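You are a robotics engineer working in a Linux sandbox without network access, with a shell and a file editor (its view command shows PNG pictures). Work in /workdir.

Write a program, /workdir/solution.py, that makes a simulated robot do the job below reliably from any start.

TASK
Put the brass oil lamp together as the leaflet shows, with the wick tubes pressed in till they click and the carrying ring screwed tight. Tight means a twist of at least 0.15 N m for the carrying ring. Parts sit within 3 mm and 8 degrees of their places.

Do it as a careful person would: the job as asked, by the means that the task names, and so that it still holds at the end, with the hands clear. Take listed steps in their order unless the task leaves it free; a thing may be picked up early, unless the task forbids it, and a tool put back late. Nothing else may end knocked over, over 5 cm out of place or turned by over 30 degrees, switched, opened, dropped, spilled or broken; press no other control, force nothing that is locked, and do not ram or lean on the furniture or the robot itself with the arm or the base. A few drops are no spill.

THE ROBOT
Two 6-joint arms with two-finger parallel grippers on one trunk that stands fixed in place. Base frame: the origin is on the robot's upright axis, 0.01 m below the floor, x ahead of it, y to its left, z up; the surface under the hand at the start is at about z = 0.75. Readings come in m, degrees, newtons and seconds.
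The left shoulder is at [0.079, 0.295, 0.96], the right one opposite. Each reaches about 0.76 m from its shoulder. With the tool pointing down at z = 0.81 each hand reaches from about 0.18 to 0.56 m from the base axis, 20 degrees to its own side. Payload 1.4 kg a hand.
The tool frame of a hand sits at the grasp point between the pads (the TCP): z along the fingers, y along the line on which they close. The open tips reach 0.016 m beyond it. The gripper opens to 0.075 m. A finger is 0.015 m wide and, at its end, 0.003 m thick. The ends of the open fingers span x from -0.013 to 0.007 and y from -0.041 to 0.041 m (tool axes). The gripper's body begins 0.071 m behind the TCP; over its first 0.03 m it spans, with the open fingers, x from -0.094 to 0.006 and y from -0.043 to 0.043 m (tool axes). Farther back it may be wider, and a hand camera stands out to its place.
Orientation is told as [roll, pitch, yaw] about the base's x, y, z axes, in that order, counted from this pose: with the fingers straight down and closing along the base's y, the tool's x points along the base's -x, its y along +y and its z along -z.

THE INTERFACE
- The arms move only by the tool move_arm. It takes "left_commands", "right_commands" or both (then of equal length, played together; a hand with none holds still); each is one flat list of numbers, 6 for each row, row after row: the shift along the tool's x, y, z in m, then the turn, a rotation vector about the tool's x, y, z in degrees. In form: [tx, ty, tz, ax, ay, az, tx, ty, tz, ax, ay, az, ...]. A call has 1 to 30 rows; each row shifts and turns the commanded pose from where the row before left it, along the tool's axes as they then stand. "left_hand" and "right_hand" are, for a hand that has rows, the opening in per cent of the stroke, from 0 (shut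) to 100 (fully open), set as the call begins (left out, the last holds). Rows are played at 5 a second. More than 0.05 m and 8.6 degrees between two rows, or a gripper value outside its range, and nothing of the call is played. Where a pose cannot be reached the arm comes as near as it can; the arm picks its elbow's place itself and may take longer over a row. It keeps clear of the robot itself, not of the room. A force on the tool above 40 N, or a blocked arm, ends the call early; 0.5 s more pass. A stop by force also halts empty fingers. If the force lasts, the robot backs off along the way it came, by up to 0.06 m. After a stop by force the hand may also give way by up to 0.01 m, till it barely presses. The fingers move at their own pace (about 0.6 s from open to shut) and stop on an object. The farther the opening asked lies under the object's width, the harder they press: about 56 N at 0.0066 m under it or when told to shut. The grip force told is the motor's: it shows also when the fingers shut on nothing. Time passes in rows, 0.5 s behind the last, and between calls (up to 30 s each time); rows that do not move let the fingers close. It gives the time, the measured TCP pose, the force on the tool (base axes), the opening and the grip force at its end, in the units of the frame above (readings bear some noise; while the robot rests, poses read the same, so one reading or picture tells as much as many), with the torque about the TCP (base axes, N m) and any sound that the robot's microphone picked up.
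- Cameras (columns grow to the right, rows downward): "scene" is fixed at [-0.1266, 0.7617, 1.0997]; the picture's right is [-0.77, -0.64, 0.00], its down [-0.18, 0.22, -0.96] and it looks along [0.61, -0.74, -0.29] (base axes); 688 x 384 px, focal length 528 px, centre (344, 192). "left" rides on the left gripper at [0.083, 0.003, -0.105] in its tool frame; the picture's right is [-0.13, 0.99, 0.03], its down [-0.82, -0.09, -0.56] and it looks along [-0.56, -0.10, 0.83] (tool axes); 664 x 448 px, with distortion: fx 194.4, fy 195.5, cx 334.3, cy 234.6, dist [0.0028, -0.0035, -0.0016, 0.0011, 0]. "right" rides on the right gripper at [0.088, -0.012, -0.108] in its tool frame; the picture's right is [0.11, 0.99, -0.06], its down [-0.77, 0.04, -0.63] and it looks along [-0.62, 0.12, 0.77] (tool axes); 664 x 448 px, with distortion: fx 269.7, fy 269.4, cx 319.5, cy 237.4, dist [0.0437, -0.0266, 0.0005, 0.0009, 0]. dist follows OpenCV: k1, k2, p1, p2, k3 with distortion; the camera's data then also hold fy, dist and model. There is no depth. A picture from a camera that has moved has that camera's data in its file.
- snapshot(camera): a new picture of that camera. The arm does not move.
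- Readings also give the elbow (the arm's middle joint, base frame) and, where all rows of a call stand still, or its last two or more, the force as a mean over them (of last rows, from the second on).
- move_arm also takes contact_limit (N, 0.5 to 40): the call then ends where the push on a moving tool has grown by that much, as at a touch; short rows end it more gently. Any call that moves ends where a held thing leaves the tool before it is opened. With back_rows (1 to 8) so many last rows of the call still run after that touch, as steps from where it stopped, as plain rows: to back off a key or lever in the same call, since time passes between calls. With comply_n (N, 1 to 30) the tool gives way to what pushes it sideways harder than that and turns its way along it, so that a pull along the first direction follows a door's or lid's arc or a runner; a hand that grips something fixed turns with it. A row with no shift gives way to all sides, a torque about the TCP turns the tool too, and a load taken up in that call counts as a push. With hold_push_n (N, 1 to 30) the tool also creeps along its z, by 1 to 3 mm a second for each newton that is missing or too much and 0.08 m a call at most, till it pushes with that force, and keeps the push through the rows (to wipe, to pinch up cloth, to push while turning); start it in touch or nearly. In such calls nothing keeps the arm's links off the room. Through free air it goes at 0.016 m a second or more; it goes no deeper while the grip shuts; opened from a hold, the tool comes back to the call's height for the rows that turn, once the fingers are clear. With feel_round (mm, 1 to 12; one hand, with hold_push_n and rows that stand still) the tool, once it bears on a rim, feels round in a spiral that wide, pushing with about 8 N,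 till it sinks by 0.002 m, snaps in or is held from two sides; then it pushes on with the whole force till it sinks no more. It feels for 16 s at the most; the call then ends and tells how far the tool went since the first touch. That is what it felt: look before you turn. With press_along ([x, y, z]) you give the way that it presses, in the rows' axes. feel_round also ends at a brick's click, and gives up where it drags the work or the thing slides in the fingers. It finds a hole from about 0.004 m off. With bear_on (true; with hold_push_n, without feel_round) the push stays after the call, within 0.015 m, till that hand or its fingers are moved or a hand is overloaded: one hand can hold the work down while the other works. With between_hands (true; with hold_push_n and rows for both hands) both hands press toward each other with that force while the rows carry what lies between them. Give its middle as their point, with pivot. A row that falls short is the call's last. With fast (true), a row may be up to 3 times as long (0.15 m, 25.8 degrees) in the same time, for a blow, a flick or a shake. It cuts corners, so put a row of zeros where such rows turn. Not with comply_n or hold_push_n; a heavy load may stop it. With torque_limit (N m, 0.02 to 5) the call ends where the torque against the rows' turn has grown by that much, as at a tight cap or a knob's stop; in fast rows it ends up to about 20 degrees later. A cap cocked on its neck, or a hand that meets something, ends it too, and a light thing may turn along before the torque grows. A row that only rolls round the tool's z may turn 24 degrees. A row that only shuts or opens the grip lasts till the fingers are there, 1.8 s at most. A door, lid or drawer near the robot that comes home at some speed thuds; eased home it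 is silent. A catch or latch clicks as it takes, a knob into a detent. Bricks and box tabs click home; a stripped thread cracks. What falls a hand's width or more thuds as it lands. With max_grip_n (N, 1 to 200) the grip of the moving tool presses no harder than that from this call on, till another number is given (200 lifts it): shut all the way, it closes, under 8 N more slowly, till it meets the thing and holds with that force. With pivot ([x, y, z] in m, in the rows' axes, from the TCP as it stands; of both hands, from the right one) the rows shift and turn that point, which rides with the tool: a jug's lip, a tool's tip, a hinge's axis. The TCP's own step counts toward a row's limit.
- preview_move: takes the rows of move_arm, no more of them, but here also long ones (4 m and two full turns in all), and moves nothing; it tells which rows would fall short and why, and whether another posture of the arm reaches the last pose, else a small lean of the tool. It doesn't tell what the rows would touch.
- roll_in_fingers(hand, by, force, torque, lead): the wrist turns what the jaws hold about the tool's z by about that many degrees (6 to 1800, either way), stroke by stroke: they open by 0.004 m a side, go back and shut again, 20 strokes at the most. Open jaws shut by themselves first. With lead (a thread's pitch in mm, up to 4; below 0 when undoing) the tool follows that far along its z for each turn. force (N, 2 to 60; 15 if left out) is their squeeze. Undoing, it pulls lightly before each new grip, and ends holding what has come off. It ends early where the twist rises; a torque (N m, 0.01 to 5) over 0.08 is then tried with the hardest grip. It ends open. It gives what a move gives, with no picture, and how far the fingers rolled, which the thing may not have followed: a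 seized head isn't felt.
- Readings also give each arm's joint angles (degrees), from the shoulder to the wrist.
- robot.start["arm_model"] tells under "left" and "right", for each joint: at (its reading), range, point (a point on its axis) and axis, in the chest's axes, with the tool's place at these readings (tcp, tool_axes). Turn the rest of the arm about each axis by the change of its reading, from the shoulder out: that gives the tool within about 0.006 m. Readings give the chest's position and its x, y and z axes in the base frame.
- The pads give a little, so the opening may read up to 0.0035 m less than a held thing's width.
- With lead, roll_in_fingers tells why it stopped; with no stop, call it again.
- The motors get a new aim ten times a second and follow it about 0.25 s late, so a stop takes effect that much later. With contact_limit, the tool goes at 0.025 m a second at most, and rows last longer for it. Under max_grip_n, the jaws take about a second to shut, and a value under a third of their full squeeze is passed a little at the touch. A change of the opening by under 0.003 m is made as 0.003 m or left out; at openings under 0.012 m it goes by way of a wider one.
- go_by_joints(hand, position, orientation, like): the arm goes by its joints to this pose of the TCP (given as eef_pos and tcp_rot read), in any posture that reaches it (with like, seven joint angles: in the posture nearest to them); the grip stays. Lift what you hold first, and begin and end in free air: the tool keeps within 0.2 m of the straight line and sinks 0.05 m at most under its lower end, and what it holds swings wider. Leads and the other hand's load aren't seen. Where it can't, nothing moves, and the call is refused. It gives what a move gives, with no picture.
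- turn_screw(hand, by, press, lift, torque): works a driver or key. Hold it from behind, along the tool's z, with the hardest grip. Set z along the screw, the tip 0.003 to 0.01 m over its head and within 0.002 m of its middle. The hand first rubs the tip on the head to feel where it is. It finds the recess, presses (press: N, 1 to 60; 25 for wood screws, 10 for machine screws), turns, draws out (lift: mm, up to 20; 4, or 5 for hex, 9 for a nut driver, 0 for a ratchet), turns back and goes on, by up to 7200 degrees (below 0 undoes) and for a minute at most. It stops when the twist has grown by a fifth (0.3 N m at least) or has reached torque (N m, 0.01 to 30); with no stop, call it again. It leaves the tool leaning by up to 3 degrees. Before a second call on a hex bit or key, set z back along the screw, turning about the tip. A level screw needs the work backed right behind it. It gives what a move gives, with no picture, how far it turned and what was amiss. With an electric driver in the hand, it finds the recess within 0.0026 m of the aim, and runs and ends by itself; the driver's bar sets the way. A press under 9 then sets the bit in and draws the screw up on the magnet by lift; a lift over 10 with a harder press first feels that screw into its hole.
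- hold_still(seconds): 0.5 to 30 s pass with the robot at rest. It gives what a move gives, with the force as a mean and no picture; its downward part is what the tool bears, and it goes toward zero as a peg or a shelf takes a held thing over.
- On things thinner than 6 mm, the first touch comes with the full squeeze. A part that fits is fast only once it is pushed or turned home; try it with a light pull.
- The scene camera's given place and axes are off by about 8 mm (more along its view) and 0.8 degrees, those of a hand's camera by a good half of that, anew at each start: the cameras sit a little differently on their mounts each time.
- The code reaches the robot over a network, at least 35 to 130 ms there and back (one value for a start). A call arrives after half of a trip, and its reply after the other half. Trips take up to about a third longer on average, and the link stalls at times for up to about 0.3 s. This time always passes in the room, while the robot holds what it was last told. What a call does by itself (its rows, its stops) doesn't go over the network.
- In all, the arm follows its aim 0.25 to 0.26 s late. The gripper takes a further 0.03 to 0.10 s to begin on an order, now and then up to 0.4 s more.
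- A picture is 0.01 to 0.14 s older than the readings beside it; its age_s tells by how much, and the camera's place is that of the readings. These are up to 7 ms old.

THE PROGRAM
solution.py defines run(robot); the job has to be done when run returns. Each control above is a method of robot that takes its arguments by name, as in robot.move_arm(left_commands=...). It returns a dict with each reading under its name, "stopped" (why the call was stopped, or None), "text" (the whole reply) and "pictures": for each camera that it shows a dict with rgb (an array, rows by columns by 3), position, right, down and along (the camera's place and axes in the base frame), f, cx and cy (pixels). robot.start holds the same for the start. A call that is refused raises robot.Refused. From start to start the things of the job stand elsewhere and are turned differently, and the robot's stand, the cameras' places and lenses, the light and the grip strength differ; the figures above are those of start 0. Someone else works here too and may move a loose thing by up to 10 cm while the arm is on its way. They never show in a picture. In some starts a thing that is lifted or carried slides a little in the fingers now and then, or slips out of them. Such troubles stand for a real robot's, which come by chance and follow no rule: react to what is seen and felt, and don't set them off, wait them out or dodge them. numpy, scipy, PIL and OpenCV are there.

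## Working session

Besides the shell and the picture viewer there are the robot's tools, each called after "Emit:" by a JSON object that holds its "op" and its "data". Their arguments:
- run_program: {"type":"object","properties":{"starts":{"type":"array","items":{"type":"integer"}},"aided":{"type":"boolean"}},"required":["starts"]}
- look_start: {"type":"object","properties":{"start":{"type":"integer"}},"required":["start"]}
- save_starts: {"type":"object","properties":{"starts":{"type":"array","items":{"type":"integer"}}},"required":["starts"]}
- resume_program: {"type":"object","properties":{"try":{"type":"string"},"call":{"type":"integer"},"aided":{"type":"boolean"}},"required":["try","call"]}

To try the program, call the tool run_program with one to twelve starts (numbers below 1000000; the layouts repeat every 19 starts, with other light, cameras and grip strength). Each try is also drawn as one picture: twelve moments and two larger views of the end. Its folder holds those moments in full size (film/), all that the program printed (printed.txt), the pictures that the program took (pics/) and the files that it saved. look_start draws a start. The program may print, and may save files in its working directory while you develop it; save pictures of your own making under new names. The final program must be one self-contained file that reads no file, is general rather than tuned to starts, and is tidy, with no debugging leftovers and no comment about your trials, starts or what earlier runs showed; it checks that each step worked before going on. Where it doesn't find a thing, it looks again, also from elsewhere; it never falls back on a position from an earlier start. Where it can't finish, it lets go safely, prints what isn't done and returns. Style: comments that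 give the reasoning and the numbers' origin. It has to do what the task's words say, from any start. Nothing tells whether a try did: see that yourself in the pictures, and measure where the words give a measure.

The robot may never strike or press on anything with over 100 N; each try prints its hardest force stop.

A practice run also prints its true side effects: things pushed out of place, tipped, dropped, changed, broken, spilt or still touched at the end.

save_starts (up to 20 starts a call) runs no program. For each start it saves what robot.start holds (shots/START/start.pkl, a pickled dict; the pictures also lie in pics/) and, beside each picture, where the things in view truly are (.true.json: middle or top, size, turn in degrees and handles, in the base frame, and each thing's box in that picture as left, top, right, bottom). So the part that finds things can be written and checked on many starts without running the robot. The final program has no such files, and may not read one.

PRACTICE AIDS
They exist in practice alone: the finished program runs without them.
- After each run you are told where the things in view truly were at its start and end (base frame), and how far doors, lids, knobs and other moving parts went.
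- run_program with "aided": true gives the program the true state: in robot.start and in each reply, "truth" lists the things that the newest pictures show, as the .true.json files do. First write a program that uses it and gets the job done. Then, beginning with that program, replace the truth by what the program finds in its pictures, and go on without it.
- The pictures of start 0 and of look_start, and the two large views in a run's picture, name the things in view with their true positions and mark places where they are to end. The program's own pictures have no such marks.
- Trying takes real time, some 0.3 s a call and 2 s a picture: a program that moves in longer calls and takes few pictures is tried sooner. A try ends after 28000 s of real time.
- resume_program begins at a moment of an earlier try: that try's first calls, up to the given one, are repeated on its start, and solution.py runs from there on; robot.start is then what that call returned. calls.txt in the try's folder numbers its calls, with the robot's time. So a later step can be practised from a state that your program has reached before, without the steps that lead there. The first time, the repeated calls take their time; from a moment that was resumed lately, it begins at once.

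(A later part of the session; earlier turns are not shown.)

```bash
cd /workdir && ls -la . src dev runs && cat src/10_geometry.py src/20_kinematics.py
```

```text
.:
total 44
drwxr-xr-x  9 agent agent 4096 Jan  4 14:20 .
drwxr-xr-x 22 root  root  4096 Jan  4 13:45 ..
drwxr-xr-x  3 agent agent 4096 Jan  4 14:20 dev
drwxr-xr-x  2 agent agent 4096 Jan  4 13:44 pics
drwxr-xr-x 12 agent agent 4096 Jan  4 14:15 runs
drwxr-xr-x 22 agent agent 4096 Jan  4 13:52 shots
-rw-r--r--  1 agent agent  899 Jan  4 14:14 solution.py
drwxr-xr-x  2 agent agent 4096 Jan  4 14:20 src
drwxr-xr-x  3 agent agent 4096 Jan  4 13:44 start0
drwxr-xr-x  2 agent agent 4096 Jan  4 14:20 tmp

dev:
total 60
drwxr-xr-x 3 agent agent 4096 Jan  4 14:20 .
drwxr-xr-x 9 agent agent 4096 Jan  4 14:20 ..
drwxr-xr-x 2 agent agent 4096 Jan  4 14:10 __pycache__
-rw-r--r-- 1 agent agent 3048 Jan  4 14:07 ba.py
-rw-r--r-- 1 agent agent 5446 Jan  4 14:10 base.py
-rw-r--r-- 1 agent agent  894 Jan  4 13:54 kin0.py
-rw-r--r-- 1 agent agent  413 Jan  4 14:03 ld.py
-rw-r--r-- 1 agent agent 1203 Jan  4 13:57 leaf.py
-rw-r--r-- 1 agent agent  382 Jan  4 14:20 mod.py
-rw-r--r-- 1 agent agent 2599 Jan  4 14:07 reg.py
-rw-r--r-- 1 agent agent 3351 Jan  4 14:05 sfm.py
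-rw-r--r-- 1 agent agent  612 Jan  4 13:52 sheet.py
-rw-r--r-- 1 agent agent 1067 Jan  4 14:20 t_cal.py
-rw-r--r-- 1 agent agent  356 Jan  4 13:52 tr.py

runs:
total 48
drwxr-xr-x 12 agent agent 4096 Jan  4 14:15 .
drwxr-xr-x  9 agent agent 4096 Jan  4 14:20 ..
drwxr-xr-x  3 agent agent 4096 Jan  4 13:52 002_start1
drwxr-xr-x  4 agent agent 4096 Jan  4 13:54 003_start0
drwxr-xr-x  4 agent agent 4096 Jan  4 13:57 004_start0
drwxr-xr-x  4 agent agent 4096 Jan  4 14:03 005_start0
drwxr-xr-x  4 agent agent 4096 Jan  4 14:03 005_start13
drwxr-xr-x  4 agent agent 4096 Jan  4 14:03 005_start2
drwxr-xr-x  4 agent agent 4096 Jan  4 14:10 006_start0
drwxr-xr-x  4 agent agent 4096 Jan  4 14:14 007_start0
drwxr-xr-x  4 agent agent 4096 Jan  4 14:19 008_start0
drwxr-xr-x  4 agent agent 4096 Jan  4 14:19 008_start2

src:
total 40
drwxr-xr-x 2 agent agent  4096 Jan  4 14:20 .
drwxr-xr-x 9 agent agent  4096 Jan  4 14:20 ..
-rw-r--r-- 1 agent agent  2068 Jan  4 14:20 10_geometry.py
-rw-r--r-- 1 agent agent  6760 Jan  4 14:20 20_kinematics.py
-rw-r--r-- 1 agent agent  4248 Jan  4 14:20 30_view.py
-rw-r--r-- 1 agent agent 10929 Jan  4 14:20 35_calibration.py
import itertools

import cv2
import numpy as np
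from scipy import ndimage, sparse
from scipy.spatial import cKDTree
from scipy.spatial.transform import Rotation

rad, deg, norm = np.radians, np.degrees, np.linalg.norm
X, Y, Z = np.eye(3)


class Failed(Exception):
    """A step did not work; the text says why."""


# ---------------------------------------------------------------- geometry

def unit(v):
    return np.asarray(v, float) / np.maximum(norm(v, axis=-1, keepdims=True), 1e-12)


def rot(vector):
    return cv2.Rodrigues(np.asarray(vector, float))[0]


def rotvec(R):
    return Rotation.from_matrix(R).as_rotvec()


def pose(p=(0, 0, 0), R=None):
    T = np.eye(4)
    T[:3, 3] = p
    if R is not None:
        T[:3, :3] = R
    return T


def inv(T):
    return pose(-T[:3, 3] @ T[:3, :3], T[:3, :3].T)


def apply(T, points):
    return np.asarray(points, float) @ T[:3, :3].T + T[:3, 3]


def shifted(T, shift):
    return pose(T[:3, 3] + shift, T[:3, :3])


def nudged(T, step):
    """T after a shift step[:3] and a turn step[3:] about its own origin."""
    return pose(T[:3, 3] + step[:3], rot(step[3:]) @ T[:3, :3])


def step_between(A, B):
    """The step with which nudged() takes A to B."""
    return np.r_[B[:3, 3] - A[:3, 3], rotvec(B[:3, :3] @ A[:3, :3].T)]


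def turned(T, vector, about):
    R = rot(vector)
    return pose(about - R @ about, R) @ T


def swing(a, b):
    """The shortest turn that takes direction a to direction b."""
    axis = np.cross(a, b)
    if norm(axis) < 1e-9:
        axis = 1e-12 * np.cross(a, X + 0.3 * Y)
    return rot(axis / norm(axis) * np.arctan2(norm(axis), np.dot(a, b)))


def heading(angle):
    return np.stack([np.cos(angle), np.sin(angle), 0 * np.asarray(angle)], -1)


def azimuth(v):
    return np.arctan2(v[..., 1], v[..., 0])


def wrap(angle, period=2 * np.pi):
    return (angle + period / 2) % period - period / 2


def cross(a, b):
    """np.cross without its overhead, for the inner loops."""
    return a[..., [1, 2, 0]] * b[..., [2, 0, 1]] - a[..., [2, 0, 1]] * b[..., [1, 2, 0]]
# -------------------------------------------------------------- kinematics

DOWN = np.diag([-1.0, 1.0, -1.0])   # the tool's axes at orientation [0, 0, 0]
MOVING = [0, 1, 3, 4, 5, 6]         # the third of the seven joints is locked
STROKE = 0.075

# How the true arm differs from its readings: (usual value, spread) in rad, m
# and N m. The calibration finds this robot's own values.
ERRORS = {
    "zero": ([0] * 6, [.012, .012, .012, .05, .04, .05]),
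    "mount": ([0] * 6, [.004] * 3 + [.006] * 3),
    "flex": ([0, .0007, .0003, .0055, .013, 0], [0, .0002, .0005, .001, .002, 0]),
    "play": ([.0028, .0011, .0005, .0009, .0015, .0012], [.0003] * 6),
    "flop": ([0, 0, 0, .0018, .0007, 0], [0, 0, 0, .0003, .0003, 0]),
    "base": ([0] * 6, [.001] * 3 + [.003, .003, 0]),
}
ERROR_MEAN, ERROR_SPREAD = (np.array([e[k] for e in ERRORS.values()], float) for k in (0, 1))


def tool_axes(toward, lean, roll=0.0):
    """Fingers leaning from straight down toward an azimuth, the camera behind and below."""
    return rot(Z * toward) @ rot(-Y * lean) @ DOWN @ rot(Z * roll)


class Kinematics:
    """One arm's geometry, as read and as it truly is. Lengths are those of its arm_model."""

    UPPER, FORE, CRANK, WRIST, TOOL, ASIDE = 0.264, 0.245, 0.06, 0.074, 0.1663, 0.044
    FLANGE = np.array([[0, 0, 1.0], [0, 1, 0], [-1, 0, 0]])

    def __init__(self, name, start):
        model = start["arm_model"][name]
        self.name = name
        self.sign = np.sign(model["axis"][0][2])
        self.root = np.r_[model["point"][0][:2], 0] + np.round(start["chest position"], 3)
        self.low, self.high = rad(model["range"])[MOVING].T
        self.errors = ERROR_MEAN.copy()
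        self.mount = inv(self.read_pose(start)) @ picture_pose(start["pictures"][name])

    def read_pose(self, reply):
        R = Rotation.from_euler("xyz", reply[self.name + "_tcp_rot"], degrees=True).as_matrix()
        return pose(reply[self.name + "_eef_pos"], R @ DOWN)

    def read_joints(self, reply):
        """The joint readings (told to 0.1 degrees) sharpened by the tool's (to 0.1 mm)."""
        q = rad(reply[self.name + "_joint angles"])[MOVING]
        weight = 1 / np.repeat([1e-4, 7e-4], 3) ** 2
        J = self.jacobian(q)
        miss = step_between(self.forward(q), self.read_pose(reply))
        return q + np.linalg.solve(J.T * weight @ J + np.eye(6) / 5.5e-4 ** 2, J.T @ (weight * miss))

    def chain(self, q):
        """A point on each joint's axis, these axes, and the tool's pose."""
        s = self.sign
        R1 = rot(Z * s * q[0])
        R2 = R1 @ rot(Y * q[1])
        R3 = R2 @ rot(Y * (q[2] - np.pi / 2))
        R4 = R3 @ rot(Y * q[3])
        R5 = R4 @ rot(Z * s * (np.pi / 2 - q[4]))
        R6 = R5 @ rot(X * s * q[5])
        points = np.cumsum([self.root, 0.02 * R1[:, 0], self.UPPER * R2[:, 2],
                            R3 @ (self.FORE, 0, self.CRANK), self.WRIST * R4[:, 0], 0 * X], 0)
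        axes = np.array([s * Z, R1[:, 1], R1[:, 1], R1[:, 1], -s * R4[:, 2], s * R5[:, 0]])
        return points, axes, pose(points[5] + R6 @ (self.TOOL, 0, -self.ASIDE), R6 @ self.FLANGE)

    def forward(self, q):
        return self.chain(q)[2]

    def jacobian(self, q, point=None):
        points, axes, T = self.chain(q)
        return np.vstack([cross(axes, (T[:3, 3] if point is None else point) - points).T, axes.T])

    def inverse(self, T):
        """Joint angles (elbow up) for a pose as read; None beyond the arm's length."""
        s = self.sign
        wrist = apply(T, (-self.ASIDE, 0, -self.TOOL)) - self.root
        turn = azimuth(wrist)
        R = rot(-Z * turn) @ T[:3, :3]
        dip, side = np.arctan2(-R[2, 2], R[0, 2]), np.arcsin(min(1, max(-1, R[1, 2])))
        out = np.hypot(*wrist[:2]) - 0.02 - self.WRIST * np.cos(dip)
        up = wrist[2] + self.WRIST * np.sin(dip)
        fore = np.hypot(self.FORE, self.CRANK)
        c = (out ** 2 + up ** 2 - self.UPPER ** 2 - fore ** 2) / (2 * self.UPPER * fore)
        if abs(c) > 1:
            return None
        bend = np.arccos(c)
        q2 = np.arctan2(out, up) - np.arctan2(fore * np.sin(bend), self.UPPER + fore * c)
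        q3 = bend + np.arctan2(self.CRANK, self.FORE)
        roll = (rot(Y * dip) @ rot(Z * side)).T @ R @ self.FLANGE.T
        return np.array([s * turn, q2, q3, dip - q2 - q3 + np.pi / 2, np.pi / 2 - s * side,
                         s * np.arctan2(roll[2, 1], roll[1, 1])])

    def gravity(self, q):
        """The joints' torques from the links' weights (kg, typical of an arm of this size)."""
        points, axes, T = self.chain(q)
        masses = np.array([1.47, 0.98, 0.47, 0.4, 0.6])
        centres = np.array([(points[1] + points[2]) / 2, (points[2] + points[3]) / 2,
                            0.2 * points[3] + 0.8 * points[4],
                            points[4] + 0.035 * T[:3, 2], points[4] + 0.075 * T[:3, 2]])
        levers = cross(axes[:, None], centres[None] - points[:, None])[..., 2]
        return -9.81 * np.triu(levers, -1) @ masses

    def true_pose(self, q, slack=0.0):
        """Where the tool is at readings q. slack (-1 to 1) is each gear's place in its play."""
        zero, _, flex, play, flop, base = self.errors
        torque = self.gravity(q)
        T = self.forward(q + zero + flex * torque + flop * np.tanh(torque / 0.02) - play * slack)
        return shifted(turned(T, base[3:], self.root), base[:3])

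    def camera_mount(self):
        return nudged(self.mount, self.errors[1])

    def camera_model(self, q, slack):
        """The camera's true pose, and its derivatives by the errors and by the joints."""
        tool = self.true_pose(q, slack)
        T = tool @ self.camera_mount()
        J = self.jacobian(q + self.errors[0], T[:3, 3])
        torque = self.gravity(q)
        base = np.eye(6)
        base[:3, 3:] = cross(np.eye(3), T[:3, 3] - self.root).T
        by_errors = np.hstack([J, np.kron(np.eye(2), tool[:3, :3]), J * torque, -J * slack,
                               J * np.tanh(torque / 0.02), base])
        return T, by_errors, J

    def joints_for(self, T, margin=rad(3)):
        """The readings at which the tool is truly at T, or None.

        The margin leaves room for commands that lead the joints by their friction; the
        elbow stays 10 degrees short of straight (14), where it would lose its way."""
        zero, _, flex, _, flop, base = self.errors
        q = self.inverse(turned(shifted(T, -base[:3]), -base[3:], self.root))
        if q is None:
            return None
        torque = self.gravity(q - zero)
        q = q - zero - flex * torque - flop * np.tanh(torque / 0.02)
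        inside = np.all(q > self.low + margin) and np.all(q < self.high - margin) and q[2] > rad(21) + margin
        return q if inside else None
```

```bash
cd /workdir && cat src/30_view.py src/35_calibration.py dev/mod.py dev/t_cal.py dev/base.py dev/ld.py dev/tr.py
```

```text
# ---------------------------------------------------------------- pictures

def picture_pose(picture):
    u, _, v = np.linalg.svd(np.array([picture[k] for k in ("right", "down", "along")], float).T)
    return pose(picture["position"], u @ v)


def gripper_hulls(opening):
    """The fingers and the body as convex lumps, in tool axes (measured in pictures)."""
    finger = np.array([[.007, 0, .016], [-.002, 0, .016], [.007, .003, .016], [-.002, .003, .016],
                       [.007, 0, -.075], [-.094, 0, -.075], [.007, .035, -.075], [-.06, .035, -.075]])
    finger[:, 1] += opening / 2
    body = np.array(list(itertools.product((-.094, .006), (-.048, .048), (-.071, -.1))))
    return [finger, finger * (1, -1, 1), body]


class View:
    """One picture and the true pose T of its camera (x right, y down, z along)."""

    def __init__(self, picture, arm=None, q=None, slack=None, opening=STROKE):
        self.rgb = np.ascontiguousarray(picture["rgb"], np.uint8)
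        self.focal = np.array([picture["f"], picture.get("fy", picture["f"])], float)
        self.centre = np.array([picture["cx"], picture["cy"]]) - 0.5   # told from the pixels' corner
        self.dist = np.array(picture.get("dist", np.zeros(5)), float)
        self.size = np.array(self.rgb.shape[1::-1])
        self.arm, self.q, self.slack, self.opening = arm, q, slack, opening
        self.T = arm.camera_model(q, slack)[0] if arm else picture_pose(picture)
        self.bearings = self.descriptors = self.blur = None

    @property
    def place(self):
        return self.T[:3, 3]

    @property
    def tool(self):
        return self.T @ inv(self.arm.camera_mount())

    def pixels(self, local):
        """Pixels of points in the camera's axes. What is behind it lands far outside."""
        n = local[..., :2] / np.maximum(local[..., 2:], 1e-4)
        k1, k2, p1, p2, _ = self.dist
        inner = n / np.maximum(1, norm(n, axis=-1, keepdims=True) / self.corner())
        x, y = inner[..., 0], inner[..., 1]
        r2 = x * x + y * y
        skew = np.stack([2 * p1 * x * y + p2 * (r2 + 2 * x * x), p1 * (r2 + 2 * y * y) + 2 * p2 * x * y], -1)
        return (n * (1 + k1 * r2 + k2 * r2 * r2)[..., None] + skew) * self.focal + self.centre

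    def corner(self):
        """The distortion's formula holds out to the picture's corners only."""
        return 0.55 * np.hypot(*self.size) / self.focal[0]

    def project(self, points):
        return self.pixels((np.asarray(points, float) - self.place) @ self.T[:3, :3])

    def inside(self, pixels, margin=2):
        return np.all((pixels >= margin) & (pixels <= self.size - 1 - margin), -1)

    def local_rays(self, pixels):
        local = np.ones(np.shape(pixels)[:-1] + (3,))
        local[..., :2] = (pixels - self.centre) / self.focal
        for _ in range(8):
            local[..., :2] += (pixels - self.pixels(local)) / self.focal
        return unit(local)

    def rays(self, pixels):
        return self.local_rays(pixels) @ self.T[:3, :3].T

    def at_height(self, pixels, z):
        rays = self.rays(pixels)
        return self.place + rays * (z - self.place[2]) / np.minimum(rays[..., 2:], -1e-3)

    def own_hand(self, grow):
        """Which pixels the camera's own gripper hides."""
        mask = np.zeros(self.rgb.shape[:2], np.uint8)
        if self.arm:
            for hull in gripper_hulls(self.opening):
                corners = self.pixels(apply(inv(self.arm.camera_mount()), hull))
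                cv2.fillConvexPoly(mask, cv2.convexHull(np.int32(corners.round())), 1)
        return cv2.dilate(mask, np.ones((2 * grow + 1,) * 2, np.uint8)) > 0

    def find_features(self):
        sift = cv2.SIFT_create(900, contrastThreshold=0.015, enable_precise_upscale=True)
        points, found = sift.detectAndCompute(self.rgb, np.uint8(~self.own_hand(8)))
        found = np.zeros((0, 128), np.float32) if found is None else found
        self.descriptors = np.sqrt(found / np.maximum(found.sum(1, keepdims=True), 1))
        self.bearings = self.local_rays(np.reshape([p.pt for p in points], (-1, 2)))
        # A feature is placed to a quarter of a pixel plus a twentieth of its size.
        self.blur = np.array([0.25 + 0.05 * p.size for p in points]) / self.focal[0]
# ------------------------------------------------------------- calibration
# The readings are degrees off, but the room stands still: the errors are those
# with which the same features, seen from many postures, fall on the same spots.

def match_pair(a, b, tolerance, ratio):
    """Indices of features of two views that look alike and whose rays nearly meet."""
    likeness = a.descriptors @ b.descriptors.T
    i, j = np.nonzero(likeness > 0.86)
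    ra, rb = a.bearings[i] @ a.T[:3, :3].T, b.bearings[j] @ b.T[:3, :3].T
    line = unit(b.place - a.place)
    na, nb = cross(line, ra), cross(line, rb)
    miss = np.abs((na * rb).sum(1)) / np.sqrt((na ** 2 + nb ** 2).sum(1) / 2)
    parallax = np.arccos(np.clip(rb @ line, -1, 1)) - np.arccos(np.clip(ra @ line, -1, 1))
    keep = (miss < tolerance) & ((na * nb).sum(1) > 0) & (parallax > -tolerance) & ((ra * rb).sum(1) > 0.7)
    i, j = i[keep], j[keep]
    distance = np.sqrt(2 - 2 * np.minimum(likeness[i, j], 1))
    keep = np.ones(len(i), bool)
    for index in (i, j):   # tiles repeat: a match has to beat its rivals on both sides
        best, rival = np.full((2, max(likeness.shape)), 0.55)
        np.minimum.at(best, index, distance)
        np.minimum.at(rival, index, np.where(distance > best[index], distance, 1))
        keep &= distance < ratio * rival[index]
    return i[keep], j[keep]


def rows_to_sparse(values, columns, width):
    rows = np.repeat(np.arange(len(values)), values.shape[1])
    return sparse.csr_matrix((values.ravel(), (rows, columns.ravel())), shape=(len(values), width))


def sighting_terms(places, axes, points, bearings):
    """Misses of points against their bearings, with derivatives by point and camera pose."""
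    offset = points - places
    local = np.einsum("...ab,...a->...b", axes, offset)
    seen = local[:, :2] / local[:, 2:]
    by_local = np.concatenate([np.tile(np.eye(2), (len(seen), 1, 1)), -seen[..., None]], 2)
    by_point = by_local / local[:, 2, None, None] @ np.swapaxes(axes, -1, -2)
    by_pose = np.concatenate([-by_point, cross(by_point, offset[:, None])], 2)
    return seen - bearings[:, :2] / bearings[:, 2:], by_point, by_pose


class Landmarks:
    """Features of the room with their places, from which a hand's camera tells its pose."""

    # What the error model leaves unexplained in each joint (rad).
    LEFT_OVER = np.array([.0012, .0006, .0006, .0007, .0009, .0008])

    def __init__(self, views, rough):
        self.views = views
        self.arms = list(dict.fromkeys(v.arm for v in views))
        self.extra = np.zeros((len(views), 6))
        for view in views:
            if view.bearings is None:
                view.find_features()
        self.first = np.cumsum([0] + [len(v.blur) for v in views])
        self.owner = np.repeat(np.arange(len(views)), np.diff(self.first))
        self.bearings = np.vstack([v.bearings for v in views])
        self.blur = np.concatenate([v.blur for v in views])
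        if rough:   # two cameras, each up to 6 degrees off
            self.fit_pairs(self.match(0.14, 0.72), np.geomspace(0.08, 0.006, 20))
        pairs = self.match(0.02, 0.8)
        misses = self.fit_pairs(pairs, [0.01, 0.01] + [0.005] * 4)
        self.triangulate(pairs[np.abs(misses) < 0.005])
        self.adjust_bundle()
        self.descriptors = np.vstack([v.descriptors for v in views])[self.feature]

    def poses(self, features):
        T = np.array([v.T for v in self.views])[self.owner[features]]
        return T[:, :3, 3], T[:, :3, :3]

    def rays(self, features):
        places, axes = self.poses(features)
        return places, np.einsum("nab,nb->na", axes, self.bearings[features])

    def match(self, tolerance, ratio):
        pairs = [np.zeros((0, 2), int)]
        for (m, a), (n, b) in itertools.combinations(enumerate(self.views), 2):
            if 0.02 < norm(a.place - b.place) < 0.45:
                i, j = match_pair(a, b, tolerance, ratio)
                if len(i) >= 6:
                    pairs.append(np.c_[self.first[m] + i, self.first[n] + j])
        pairs = np.vstack(pairs)
        if len(pairs) < 200:
            raise Failed("too few features in the pictures to calibrate the arms")
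        return pairs

    def improve(self, hessian, gradient):
        """A Gauss-Newton step on the arms' errors, from the cost's derivatives by the views' poses."""
        count, spread = len(self.views), ERROR_SPREAD.ravel()
        shared = len(spread) * len(self.arms)
        D = np.zeros((count, 6, shared + 6 * count))
        for k, view in enumerate(self.views):
            _, by_errors, J = view.arm.camera_model(view.q + self.extra[k], view.slack)
            at = len(spread) * self.arms.index(view.arm)
            D[k, :, at:at + len(spread)] = by_errors * spread
            D[k, :, shared + 6 * k:shared + 6 * k + 6] = J * self.LEFT_OVER
        D = D.reshape(6 * count, -1)
        now = np.r_[np.ravel([(a.errors - ERROR_MEAN) / np.maximum(ERROR_SPREAD, 1e-9) for a in self.arms]),
                    np.ravel(self.extra / self.LEFT_OVER)]
        step = -np.linalg.solve(D.T @ hessian @ D + np.eye(len(now)), D.T @ gradient + now)
        for arm, change in zip(self.arms, step[:shared].reshape((-1,) + ERROR_SPREAD.shape)):
            arm.errors = arm.errors + change * ERROR_SPREAD
        self.extra += step[shared:].reshape(-1, 6) * self.LEFT_OVER
        for view, extra in zip(self.views, self.extra):
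            view.T = view.arm.camera_model(view.q + extra, view.slack)[0]
        return D @ step

    def fit_pairs(self, pairs, scales):
        """Makes the rays of matched features meet, heeding ever fewer that miss widely."""
        columns = (6 * self.owner[pairs][..., None] + np.arange(6)).reshape(-1, 12)
        for scale in scales:
            (pa, a), (pb, b) = self.rays(pairs[:, 0]), self.rays(pairs[:, 1])
            line = pb - pa
            size = np.sqrt((cross(line, a) ** 2 + cross(line, b) ** 2).sum(1, keepdims=True) / 2)
            miss = (cross(a, b) * line).sum(1, keepdims=True) / size
            by_line = cross(a, b) / size - miss * line / (line ** 2).sum(1, keepdims=True)
            weight = 1 / (1 + (miss / scale) ** 2) / scale
            J = np.c_[-by_line, cross(a, cross(b, line)) / size, by_line, cross(b, cross(line, a)) / size]
            J = rows_to_sparse(J * weight, columns, 6 * len(self.views))
            self.improve((J.T @ J).toarray(), J.T @ (miss * weight)[:, 0])
        return miss[:, 0]

    def triangulate(self, pairs):
        links = sparse.csr_matrix((np.ones(len(pairs)), pairs.T), shape=(len(self.owner),) * 2)
        links = (links + links.T).tocsr()
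        degree = np.diff(links.indptr)
        places, rays = self.rays(np.arange(len(degree)))
        free, points, tracks = degree > 0, [], []
        for seed in np.argsort(-degree)[:np.sum(degree > 1)]:
            if not free[seed]:
                continue
            track = links[seed].indices
            track = np.union1d(track, links[track].indices)
            track = track[free[track]]
            across = np.eye(3) - rays[track, :, None] * rays[track, None]
            miss = np.zeros(len(track))
            for _ in range(6):
                weighted = across / (1 + (miss / 0.004) ** 2)[:, None, None]
                point = np.linalg.solve(weighted.sum(0) + 1e-10 * np.eye(3),
                                        np.einsum("nab,nb->a", weighted, places[track]))
                miss = norm(unit(point - places[track]) - rays[track], axis=1)
            track = track[miss < 0.008]
            if len(track) >= 3 and (rays[track] @ rays[track].T).min() < 0.99:
                free[track] = False
                points.append(point)
                tracks.append(track)
        if len(points) < 50:
            raise Failed("too few features in the pictures to calibrate the arms")
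        self.points, self.feature = np.array(points), np.concatenate(tracks)
        self.point_of = np.repeat(np.arange(len(tracks)), [len(t) for t in tracks])

    def adjust_bundle(self):
        blur = self.blur[self.feature]
        pose_columns = np.repeat(6 * self.owner[self.feature, None] + np.arange(6), 2, 0)
        point_columns = np.repeat(3 * self.point_of[:, None] + np.arange(3), 2, 0)
        count = len(self.points)
        for _ in range(6):
            miss, by_point, by_pose = sighting_terms(*self.poses(self.feature), self.points[self.point_of],
                                                     self.bearings[self.feature])
            weight = 1 / np.sqrt(blur ** 2 + (miss ** 2).sum(1) / 2)[:, None]
            by_point, by_pose, miss = by_point * weight[..., None], by_pose * weight[..., None], miss * weight
            A = rows_to_sparse(by_pose.reshape(-1, 6), pose_columns, 6 * len(self.views))
            B = rows_to_sparse(by_point.reshape(-1, 3), point_columns, 3 * count)
            blocks = np.tile(10 * np.eye(3), (count, 1, 1))
            np.add.at(blocks, self.point_of, np.swapaxes(by_point, 1, 2) @ by_point)
            self.doubt = np.linalg.inv(blocks)
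            doubt = sparse.bsr_matrix((self.doubt, np.arange(count), np.arange(count + 1)))
            mixed, pull = A.T @ B, B.T @ miss.ravel()
            step = self.improve((A.T @ A - mixed @ doubt @ mixed.T).toarray(),
                                A.T @ miss.ravel() - mixed @ (doubt @ pull))
            self.points -= (doubt @ (pull + mixed.T @ step)).reshape(-1, 3)

    def locate(self, view):
        """Corrects a new view's pose by the landmarks; returns the correction of each joint."""
        view.find_features()
        expected = unit(apply(inv(view.T), self.points))[self.point_of]
        near = cKDTree(expected).sparse_distance_matrix(cKDTree(view.bearings), 0.025, output_type="ndarray")
        likeness = (self.descriptors[near["i"]] * view.descriptors[near["j"]]).sum(1)
        near = near[np.argsort(-likeness)[:np.sum(likeness > 0.9)]]
        near = near[np.unique(near["j"], return_index=True)[1]]
        index, feature = self.point_of[near["i"]], near["j"]
        extra = np.zeros(6)
        for slackness in (8, 4, 2, 1.5, 1.5, 1.5) if len(index) >= 10 else ():
            T, _, J = view.arm.camera_model(view.q + extra, view.slack)
            miss, by_point, by_pose = sighting_terms(T[:3, 3], T[:3, :3], self.points[index], view.bearings[feature])
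            variance = view.blur[feature] ** 2 + np.einsum("nia,nab,nib->n", by_point, self.doubt[index], by_point)
            weight = 1 / np.sqrt(variance) / (1 + (miss ** 2).sum(1) / variance / slackness ** 2)
            A = (by_pose * weight[:, None, None]).reshape(-1, 6) @ J
            prior = 1 / (1.5 * self.LEFT_OVER) ** 2
            extra -= np.linalg.solve(A.T @ A + np.diag(prior), A.T @ (miss * weight[:, None]).ravel() + prior * extra)
        view.T = view.arm.camera_model(view.q + extra, view.slack)[0]
        view.support = len(index)
        return extra
"""Loads src/*.py into one module, as the built solution would be."""
import glob, sys, types, os
os.environ.setdefault('OPENBLAS_NUM_THREADS','1')
m=types.ModuleType('sol'); sys.modules['sol']=m
for f in sorted(glob.glob('/workdir/src/*.py')): exec(compile(open(f).read(),f,'exec'),m.__dict__)
m.np.set_printoptions(precision=4,suppress=True,linewidth=170); m.cv2.setNumThreads(1)
import mod; from sol import *; import sol, pickle, sys, time, tr
from ld import RD
def views5(st):
    s0=tr.start(st); K={h:Kinematics(h,s0) for h in('left','right')}; V=[]; prev={h:K[h].read_joints(s0) for h in K}
    for n in range(2,92):
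        d=pickle.load(open(RD((5,st))+f'/s{n:03d}.pkl','rb')); a=K[d['cam']]; q=a.read_joints(d['last']); V.append(View(d['pic'],a,q,np.clip((q-prev[a.name])/.01,-1,1))); prev[a.name]=q
    return K,V
if __name__=='__main__':
  for st in (0,2,13):
    K,V=views5(st); k=int(sys.argv[1]); t=time.time(); use=V[::k]; L=Landmarks(use,True); print(st,len(use),'t',time.time()-t,len(L.points),'extra',L.extra.std(0)*1e3)
    for a in K.values(): print('  ',' | '.join(' '.join('%.1f'%x for x in r) for r in a.errors*1e3))
    if k>1:
        E=[];t=time.time()
        for v in V:
            if v not in use: T=v.tool; e=L.locate(v); E.append(np.r_[step_between(T,v.tool)*1e3,v.support])
        E=np.array(E); print('   held out rms',np.sqrt((E[:,:6]**2).mean(0)),'support',np.percentile(E[:,6],[10,50]),(time.time()-t)/len(E))
import numpy as np, cv2, pickle, time
from scipy.spatial.transform import Rotation as Rot
np.set_printoptions(precision=4,suppress=True,linewidth=170)
DOWN=np.diag([-1.,1,-1])
def rv(v): return cv2.Rodrigues(np.asarray(v,float))[0]
def rlog(R): return Rot.from_matrix(R).as_rotvec()
def unit(v): v=np.asarray(v,float); return v/np.linalg.norm(v)
def Rx(a): return rv([a,0,0])
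def Ry(a): return rv([0,a,0])
def Rz(a): return rv([0,0,a])
def rpy2R(e): return Rot.from_euler('xyz',e,degrees=True).as_matrix()@DOWN
def R2rpy(R): return Rot.from_matrix(R@DOWN).as_euler('xyz',degrees=True)
rad=np.radians; deg=np.degrees
LO=rad([-148,-88,2,-88,2,-118]); HI=rad([173,118,175,88,178,118])
SG={'left':-1,'right':1}
T0=np.array([[0,0,1.],[0,1,0],[-1,0,0]])
def fk(h,q,full=False):
    s=SG[h]; p=np.array([.06,-s*.3,.96]); P=[p]; A=[np.array([0,0,s*1.])]
    R=Rz(s*q[0]); p=p+R@[.02,0,0]; P.append(p); A.append(R[:,1])
    R=R@Ry(q[1]); p=p+R@[0,0,.264]; P.append(p); A.append(R[:,1])
    R=R@Ry(q[2]-np.pi/2); p=p+R@[.245,0,.06]; P.append(p); A.append(R[:,1])
    R=R@Ry(q[3]); p=p+R@[.074,0,0]; P.append(p); A.append(-s*R[:,2])
    R=R@Rz(-s*(q[4]-np.pi/2)); P.append(p); A.append(s*R[:,0])
    R=R@Rx(s*q[5]); p=p+R@[.1663,0,-.044]
    if full: return p,R@T0,np.array(P),np.array(A)
    return p,R@T0
def jac(h,q):
    p,R,P,A=fk(h,q,True); return np.vstack([np.cross(A,p-P).T,A.T])
def ik(h,p,R):
    s=SG[h]; W=np.asarray(p)-.1663*R[:,2]-.044*R[:,0]-[.06,-s*.3,.96]
    a=np.arctan2(W[1],W[0]); L=Rz(-a)@R; z=L[:,2]
    ph=np.arctan2(-z[2],z[0]); b=np.arcsin(np.clip(z[1],-1,1))
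    r=np.hypot(W[0],W[1])-.02-.074*np.cos(ph); hgt=W[2]+.074*np.sin(ph)
    l1=.264; l2=np.hypot(.245,.06); c=(r*r+hgt*hgt-l1*l1-l2*l2)/(2*l1*l2)
    if abs(c)>1: return None
    e=np.arccos(c); q2=np.arctan2(r,hgt)-np.arctan2(l2*np.sin(e),l1+l2*np.cos(e)); q3=e+np.arctan2(.06,.245)
    M=(Ry(ph)@Rz(b)).T@L@T0.T
    return np.array([s*a,q2,q3,ph-q2-q3+np.pi/2,np.pi/2-s*b,s*np.arctan2(M[2,1],M[1,1])])
def ok(q,m=0): return q is not None and np.all(q>LO+rad(m)) and np.all(q<HI-rad(m))
class Cam:
    def __init__(s,d):
        s.p=np.array(d['position'],float); s.R=np.array([d['right'],d['down'],d['along']],float).T
        u,_,v=np.linalg.svd(s.R); s.R=u@v
        s.K=np.array([[d['f'],0,d['cx']-.5],[0,d.get('fy',d['f']),d['cy']-.5],[0,0,1.]]); s.d=np.array(d.get('dist',[0]*5),float); s.rgb=d.get('rgb')
    def proj(s,X):
        X=np.asarray(X,float); Y=(X.reshape(-1,3)-s.p)@s.R
        return cv2.projectPoints(Y,np.zeros(3),np.zeros(3),s.K,s.d)[0].reshape(X.shape[:-1]+(2,))
    def ray(s,uv):
        uv=np.asarray(uv,float); n=cv2.undistortPoints(uv.reshape(-1,1,2),s.K,s.d).reshape(-1,2)
        d=np.c_[n,np.ones(len(n))]@s.R.T; return (d/np.linalg.norm(d,axis=1)[:,None]).reshape(uv.shape[:-1]+(3,))
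    def onz(s,uv,z):
        d=s.ray(uv); return s.p+d*((z-s.p[2])/d[...,2])[...,None]
class Bot:
    def __init__(s,robot):
        s.r=robot; s.last=robot.start; s.log=[]
        s.cmd={h:s.pose(h) for h in SG}; s.n=0
    def pose(s,h): return np.array(s.last[h+'_eef_pos']),rpy2R(s.last[h+'_tcp_rot'])
    def q(s,h): return rad(np.delete(s.last[h+'_joint angles'],2))
    def rec(s,r,tag=''):
        s.last=r; s.log.append(dict(tag=tag,cmd=dict(s.cmd),r={k:v for k,v in r.items() if k!='pictures'}))
        if r['stopped']: print('STOP',tag,r['stopped'])
        for k in r:
            if 'reach' in k or 'sound' in k: print(tag,k,r[k])
        return r
    def save(s): pickle.dump(s.log,open('log.pkl','wb'))
    def path(s,h,poses,grip=None,tag='',**kw):
        for i in range(0,len(poses),30):
            rows=[]; p,R=s.cmd[h]
            for p2,R2 in poses[i:i+30]:
                rows+=list(R.T@(p2-p))+list(deg(rlog(R.T@R2))); p,R=p2,R2
            s.cmd[h]=(p,R); a={h+'_commands':[float(x) for x in rows]}
            if grip is not None: a[h+'_hand']=float(np.clip(grip/.075*100,0,100))
            r=s.rec(s.r.move_arm(**a,**kw),tag)
            if r['stopped']: break
        return r
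    def line(s,h,p,R=None,step=.02,**kw):
        p0,R0=s.cmd[h]; p=np.array(p,float); R=R0 if R is None else R; w=rlog(R@R0.T)
        n=int(max(np.linalg.norm(p-p0)/step,deg(np.linalg.norm(w))/7))+1
        return s.path(h,[(p0+(p-p0)*t,rv(w*t)@R0) for t in np.arange(1,n+1)/n],**kw)
    def joints(s,h,q,**kw):
        q0=ik(h,*s.cmd[h]); n=1
        while True:
            P=[fk(h,q0+(q-q0)*t) for t in np.arange(n+1)/n]
            if all(np.linalg.norm(a[0]-b[0])<.04 and np.linalg.norm(rlog(a[1].T@b[1]))<rad(8) for a,b in zip(P,P[1:])): break
            n+=1
        return s.path(h,P[1:],**kw)
    def go(s,h,p,R,**kw):
        q=ik(h,p,R)
        if not ok(q): print('unreachable',h,p,None if q is None else deg(q)); return None
        return s.joints(h,q,**kw)
    def snap(s,c,tag=''):
        r=s.r.snapshot(camera=c); d=r['pictures'][c]; s.n+=1
        pickle.dump(dict(pic=d,cam=c,tag=tag,last={k:v for k,v in s.last.items() if k!='pictures'},truth=r.get('truth')),open(f's{s.n:03d}.pkl','wb'))
        return Cam(d),r
def tool(az,tilt,roll=0):
    "tool z leaning by tilt toward azimuth az, rolled about its z"
    return Rz(rad(az))@Ry(-rad(tilt))@DOWN@Rz(rad(roll))
def fuse(r,h):
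    q=rad(np.delete(r[h+'_joint angles'],2)); p,R=fk(h,q); e=np.r_[r[h+'_eef_pos']-p,rlog(rpy2R(r[h+'_tcp_rot'])@R.T)]; J=jac(h,q); W=np.array([1/.1e-3**2]*3+[1/.7e-3**2]*3)
    return q+np.linalg.solve(J.T*W@J+np.eye(6)/.55e-3**2,J.T@(W*e))
from base import *
import glob
from sheet import sheet
def RD(run): return glob.glob(f'/workdir/runs/{run:03d}_*')[0] if isinstance(run,int) else f'/workdir/runs/{run[0]:03d}_start{run[1]}'
def S(run,n):
    d=pickle.load(open(RD(run)+f'/s{n:03d}.pkl','rb')); d['C']=Cam(d['pic']); d['bgr']=d['pic']['rgb'][...,::-1].copy(); return d
def up(i,k): return cv2.resize(i,None,fx=k,fy=k,interpolation=cv2.INTER_CUBIC)
import json,pickle,numpy as np
def truth(s):
    T={}
    for c in ('scene','left','right'):
        for t in json.load(open(f'/workdir/shots/{s}/pics/000_{c}.true.json'))['things']:
            T[(t['name'],tuple(t.get('centre',t.get('top',[]))))]=t
    return list(T.values())
def start(s): return pickle.load(open(f'/workdir/shots/{s}/start.pkl','rb'))
```

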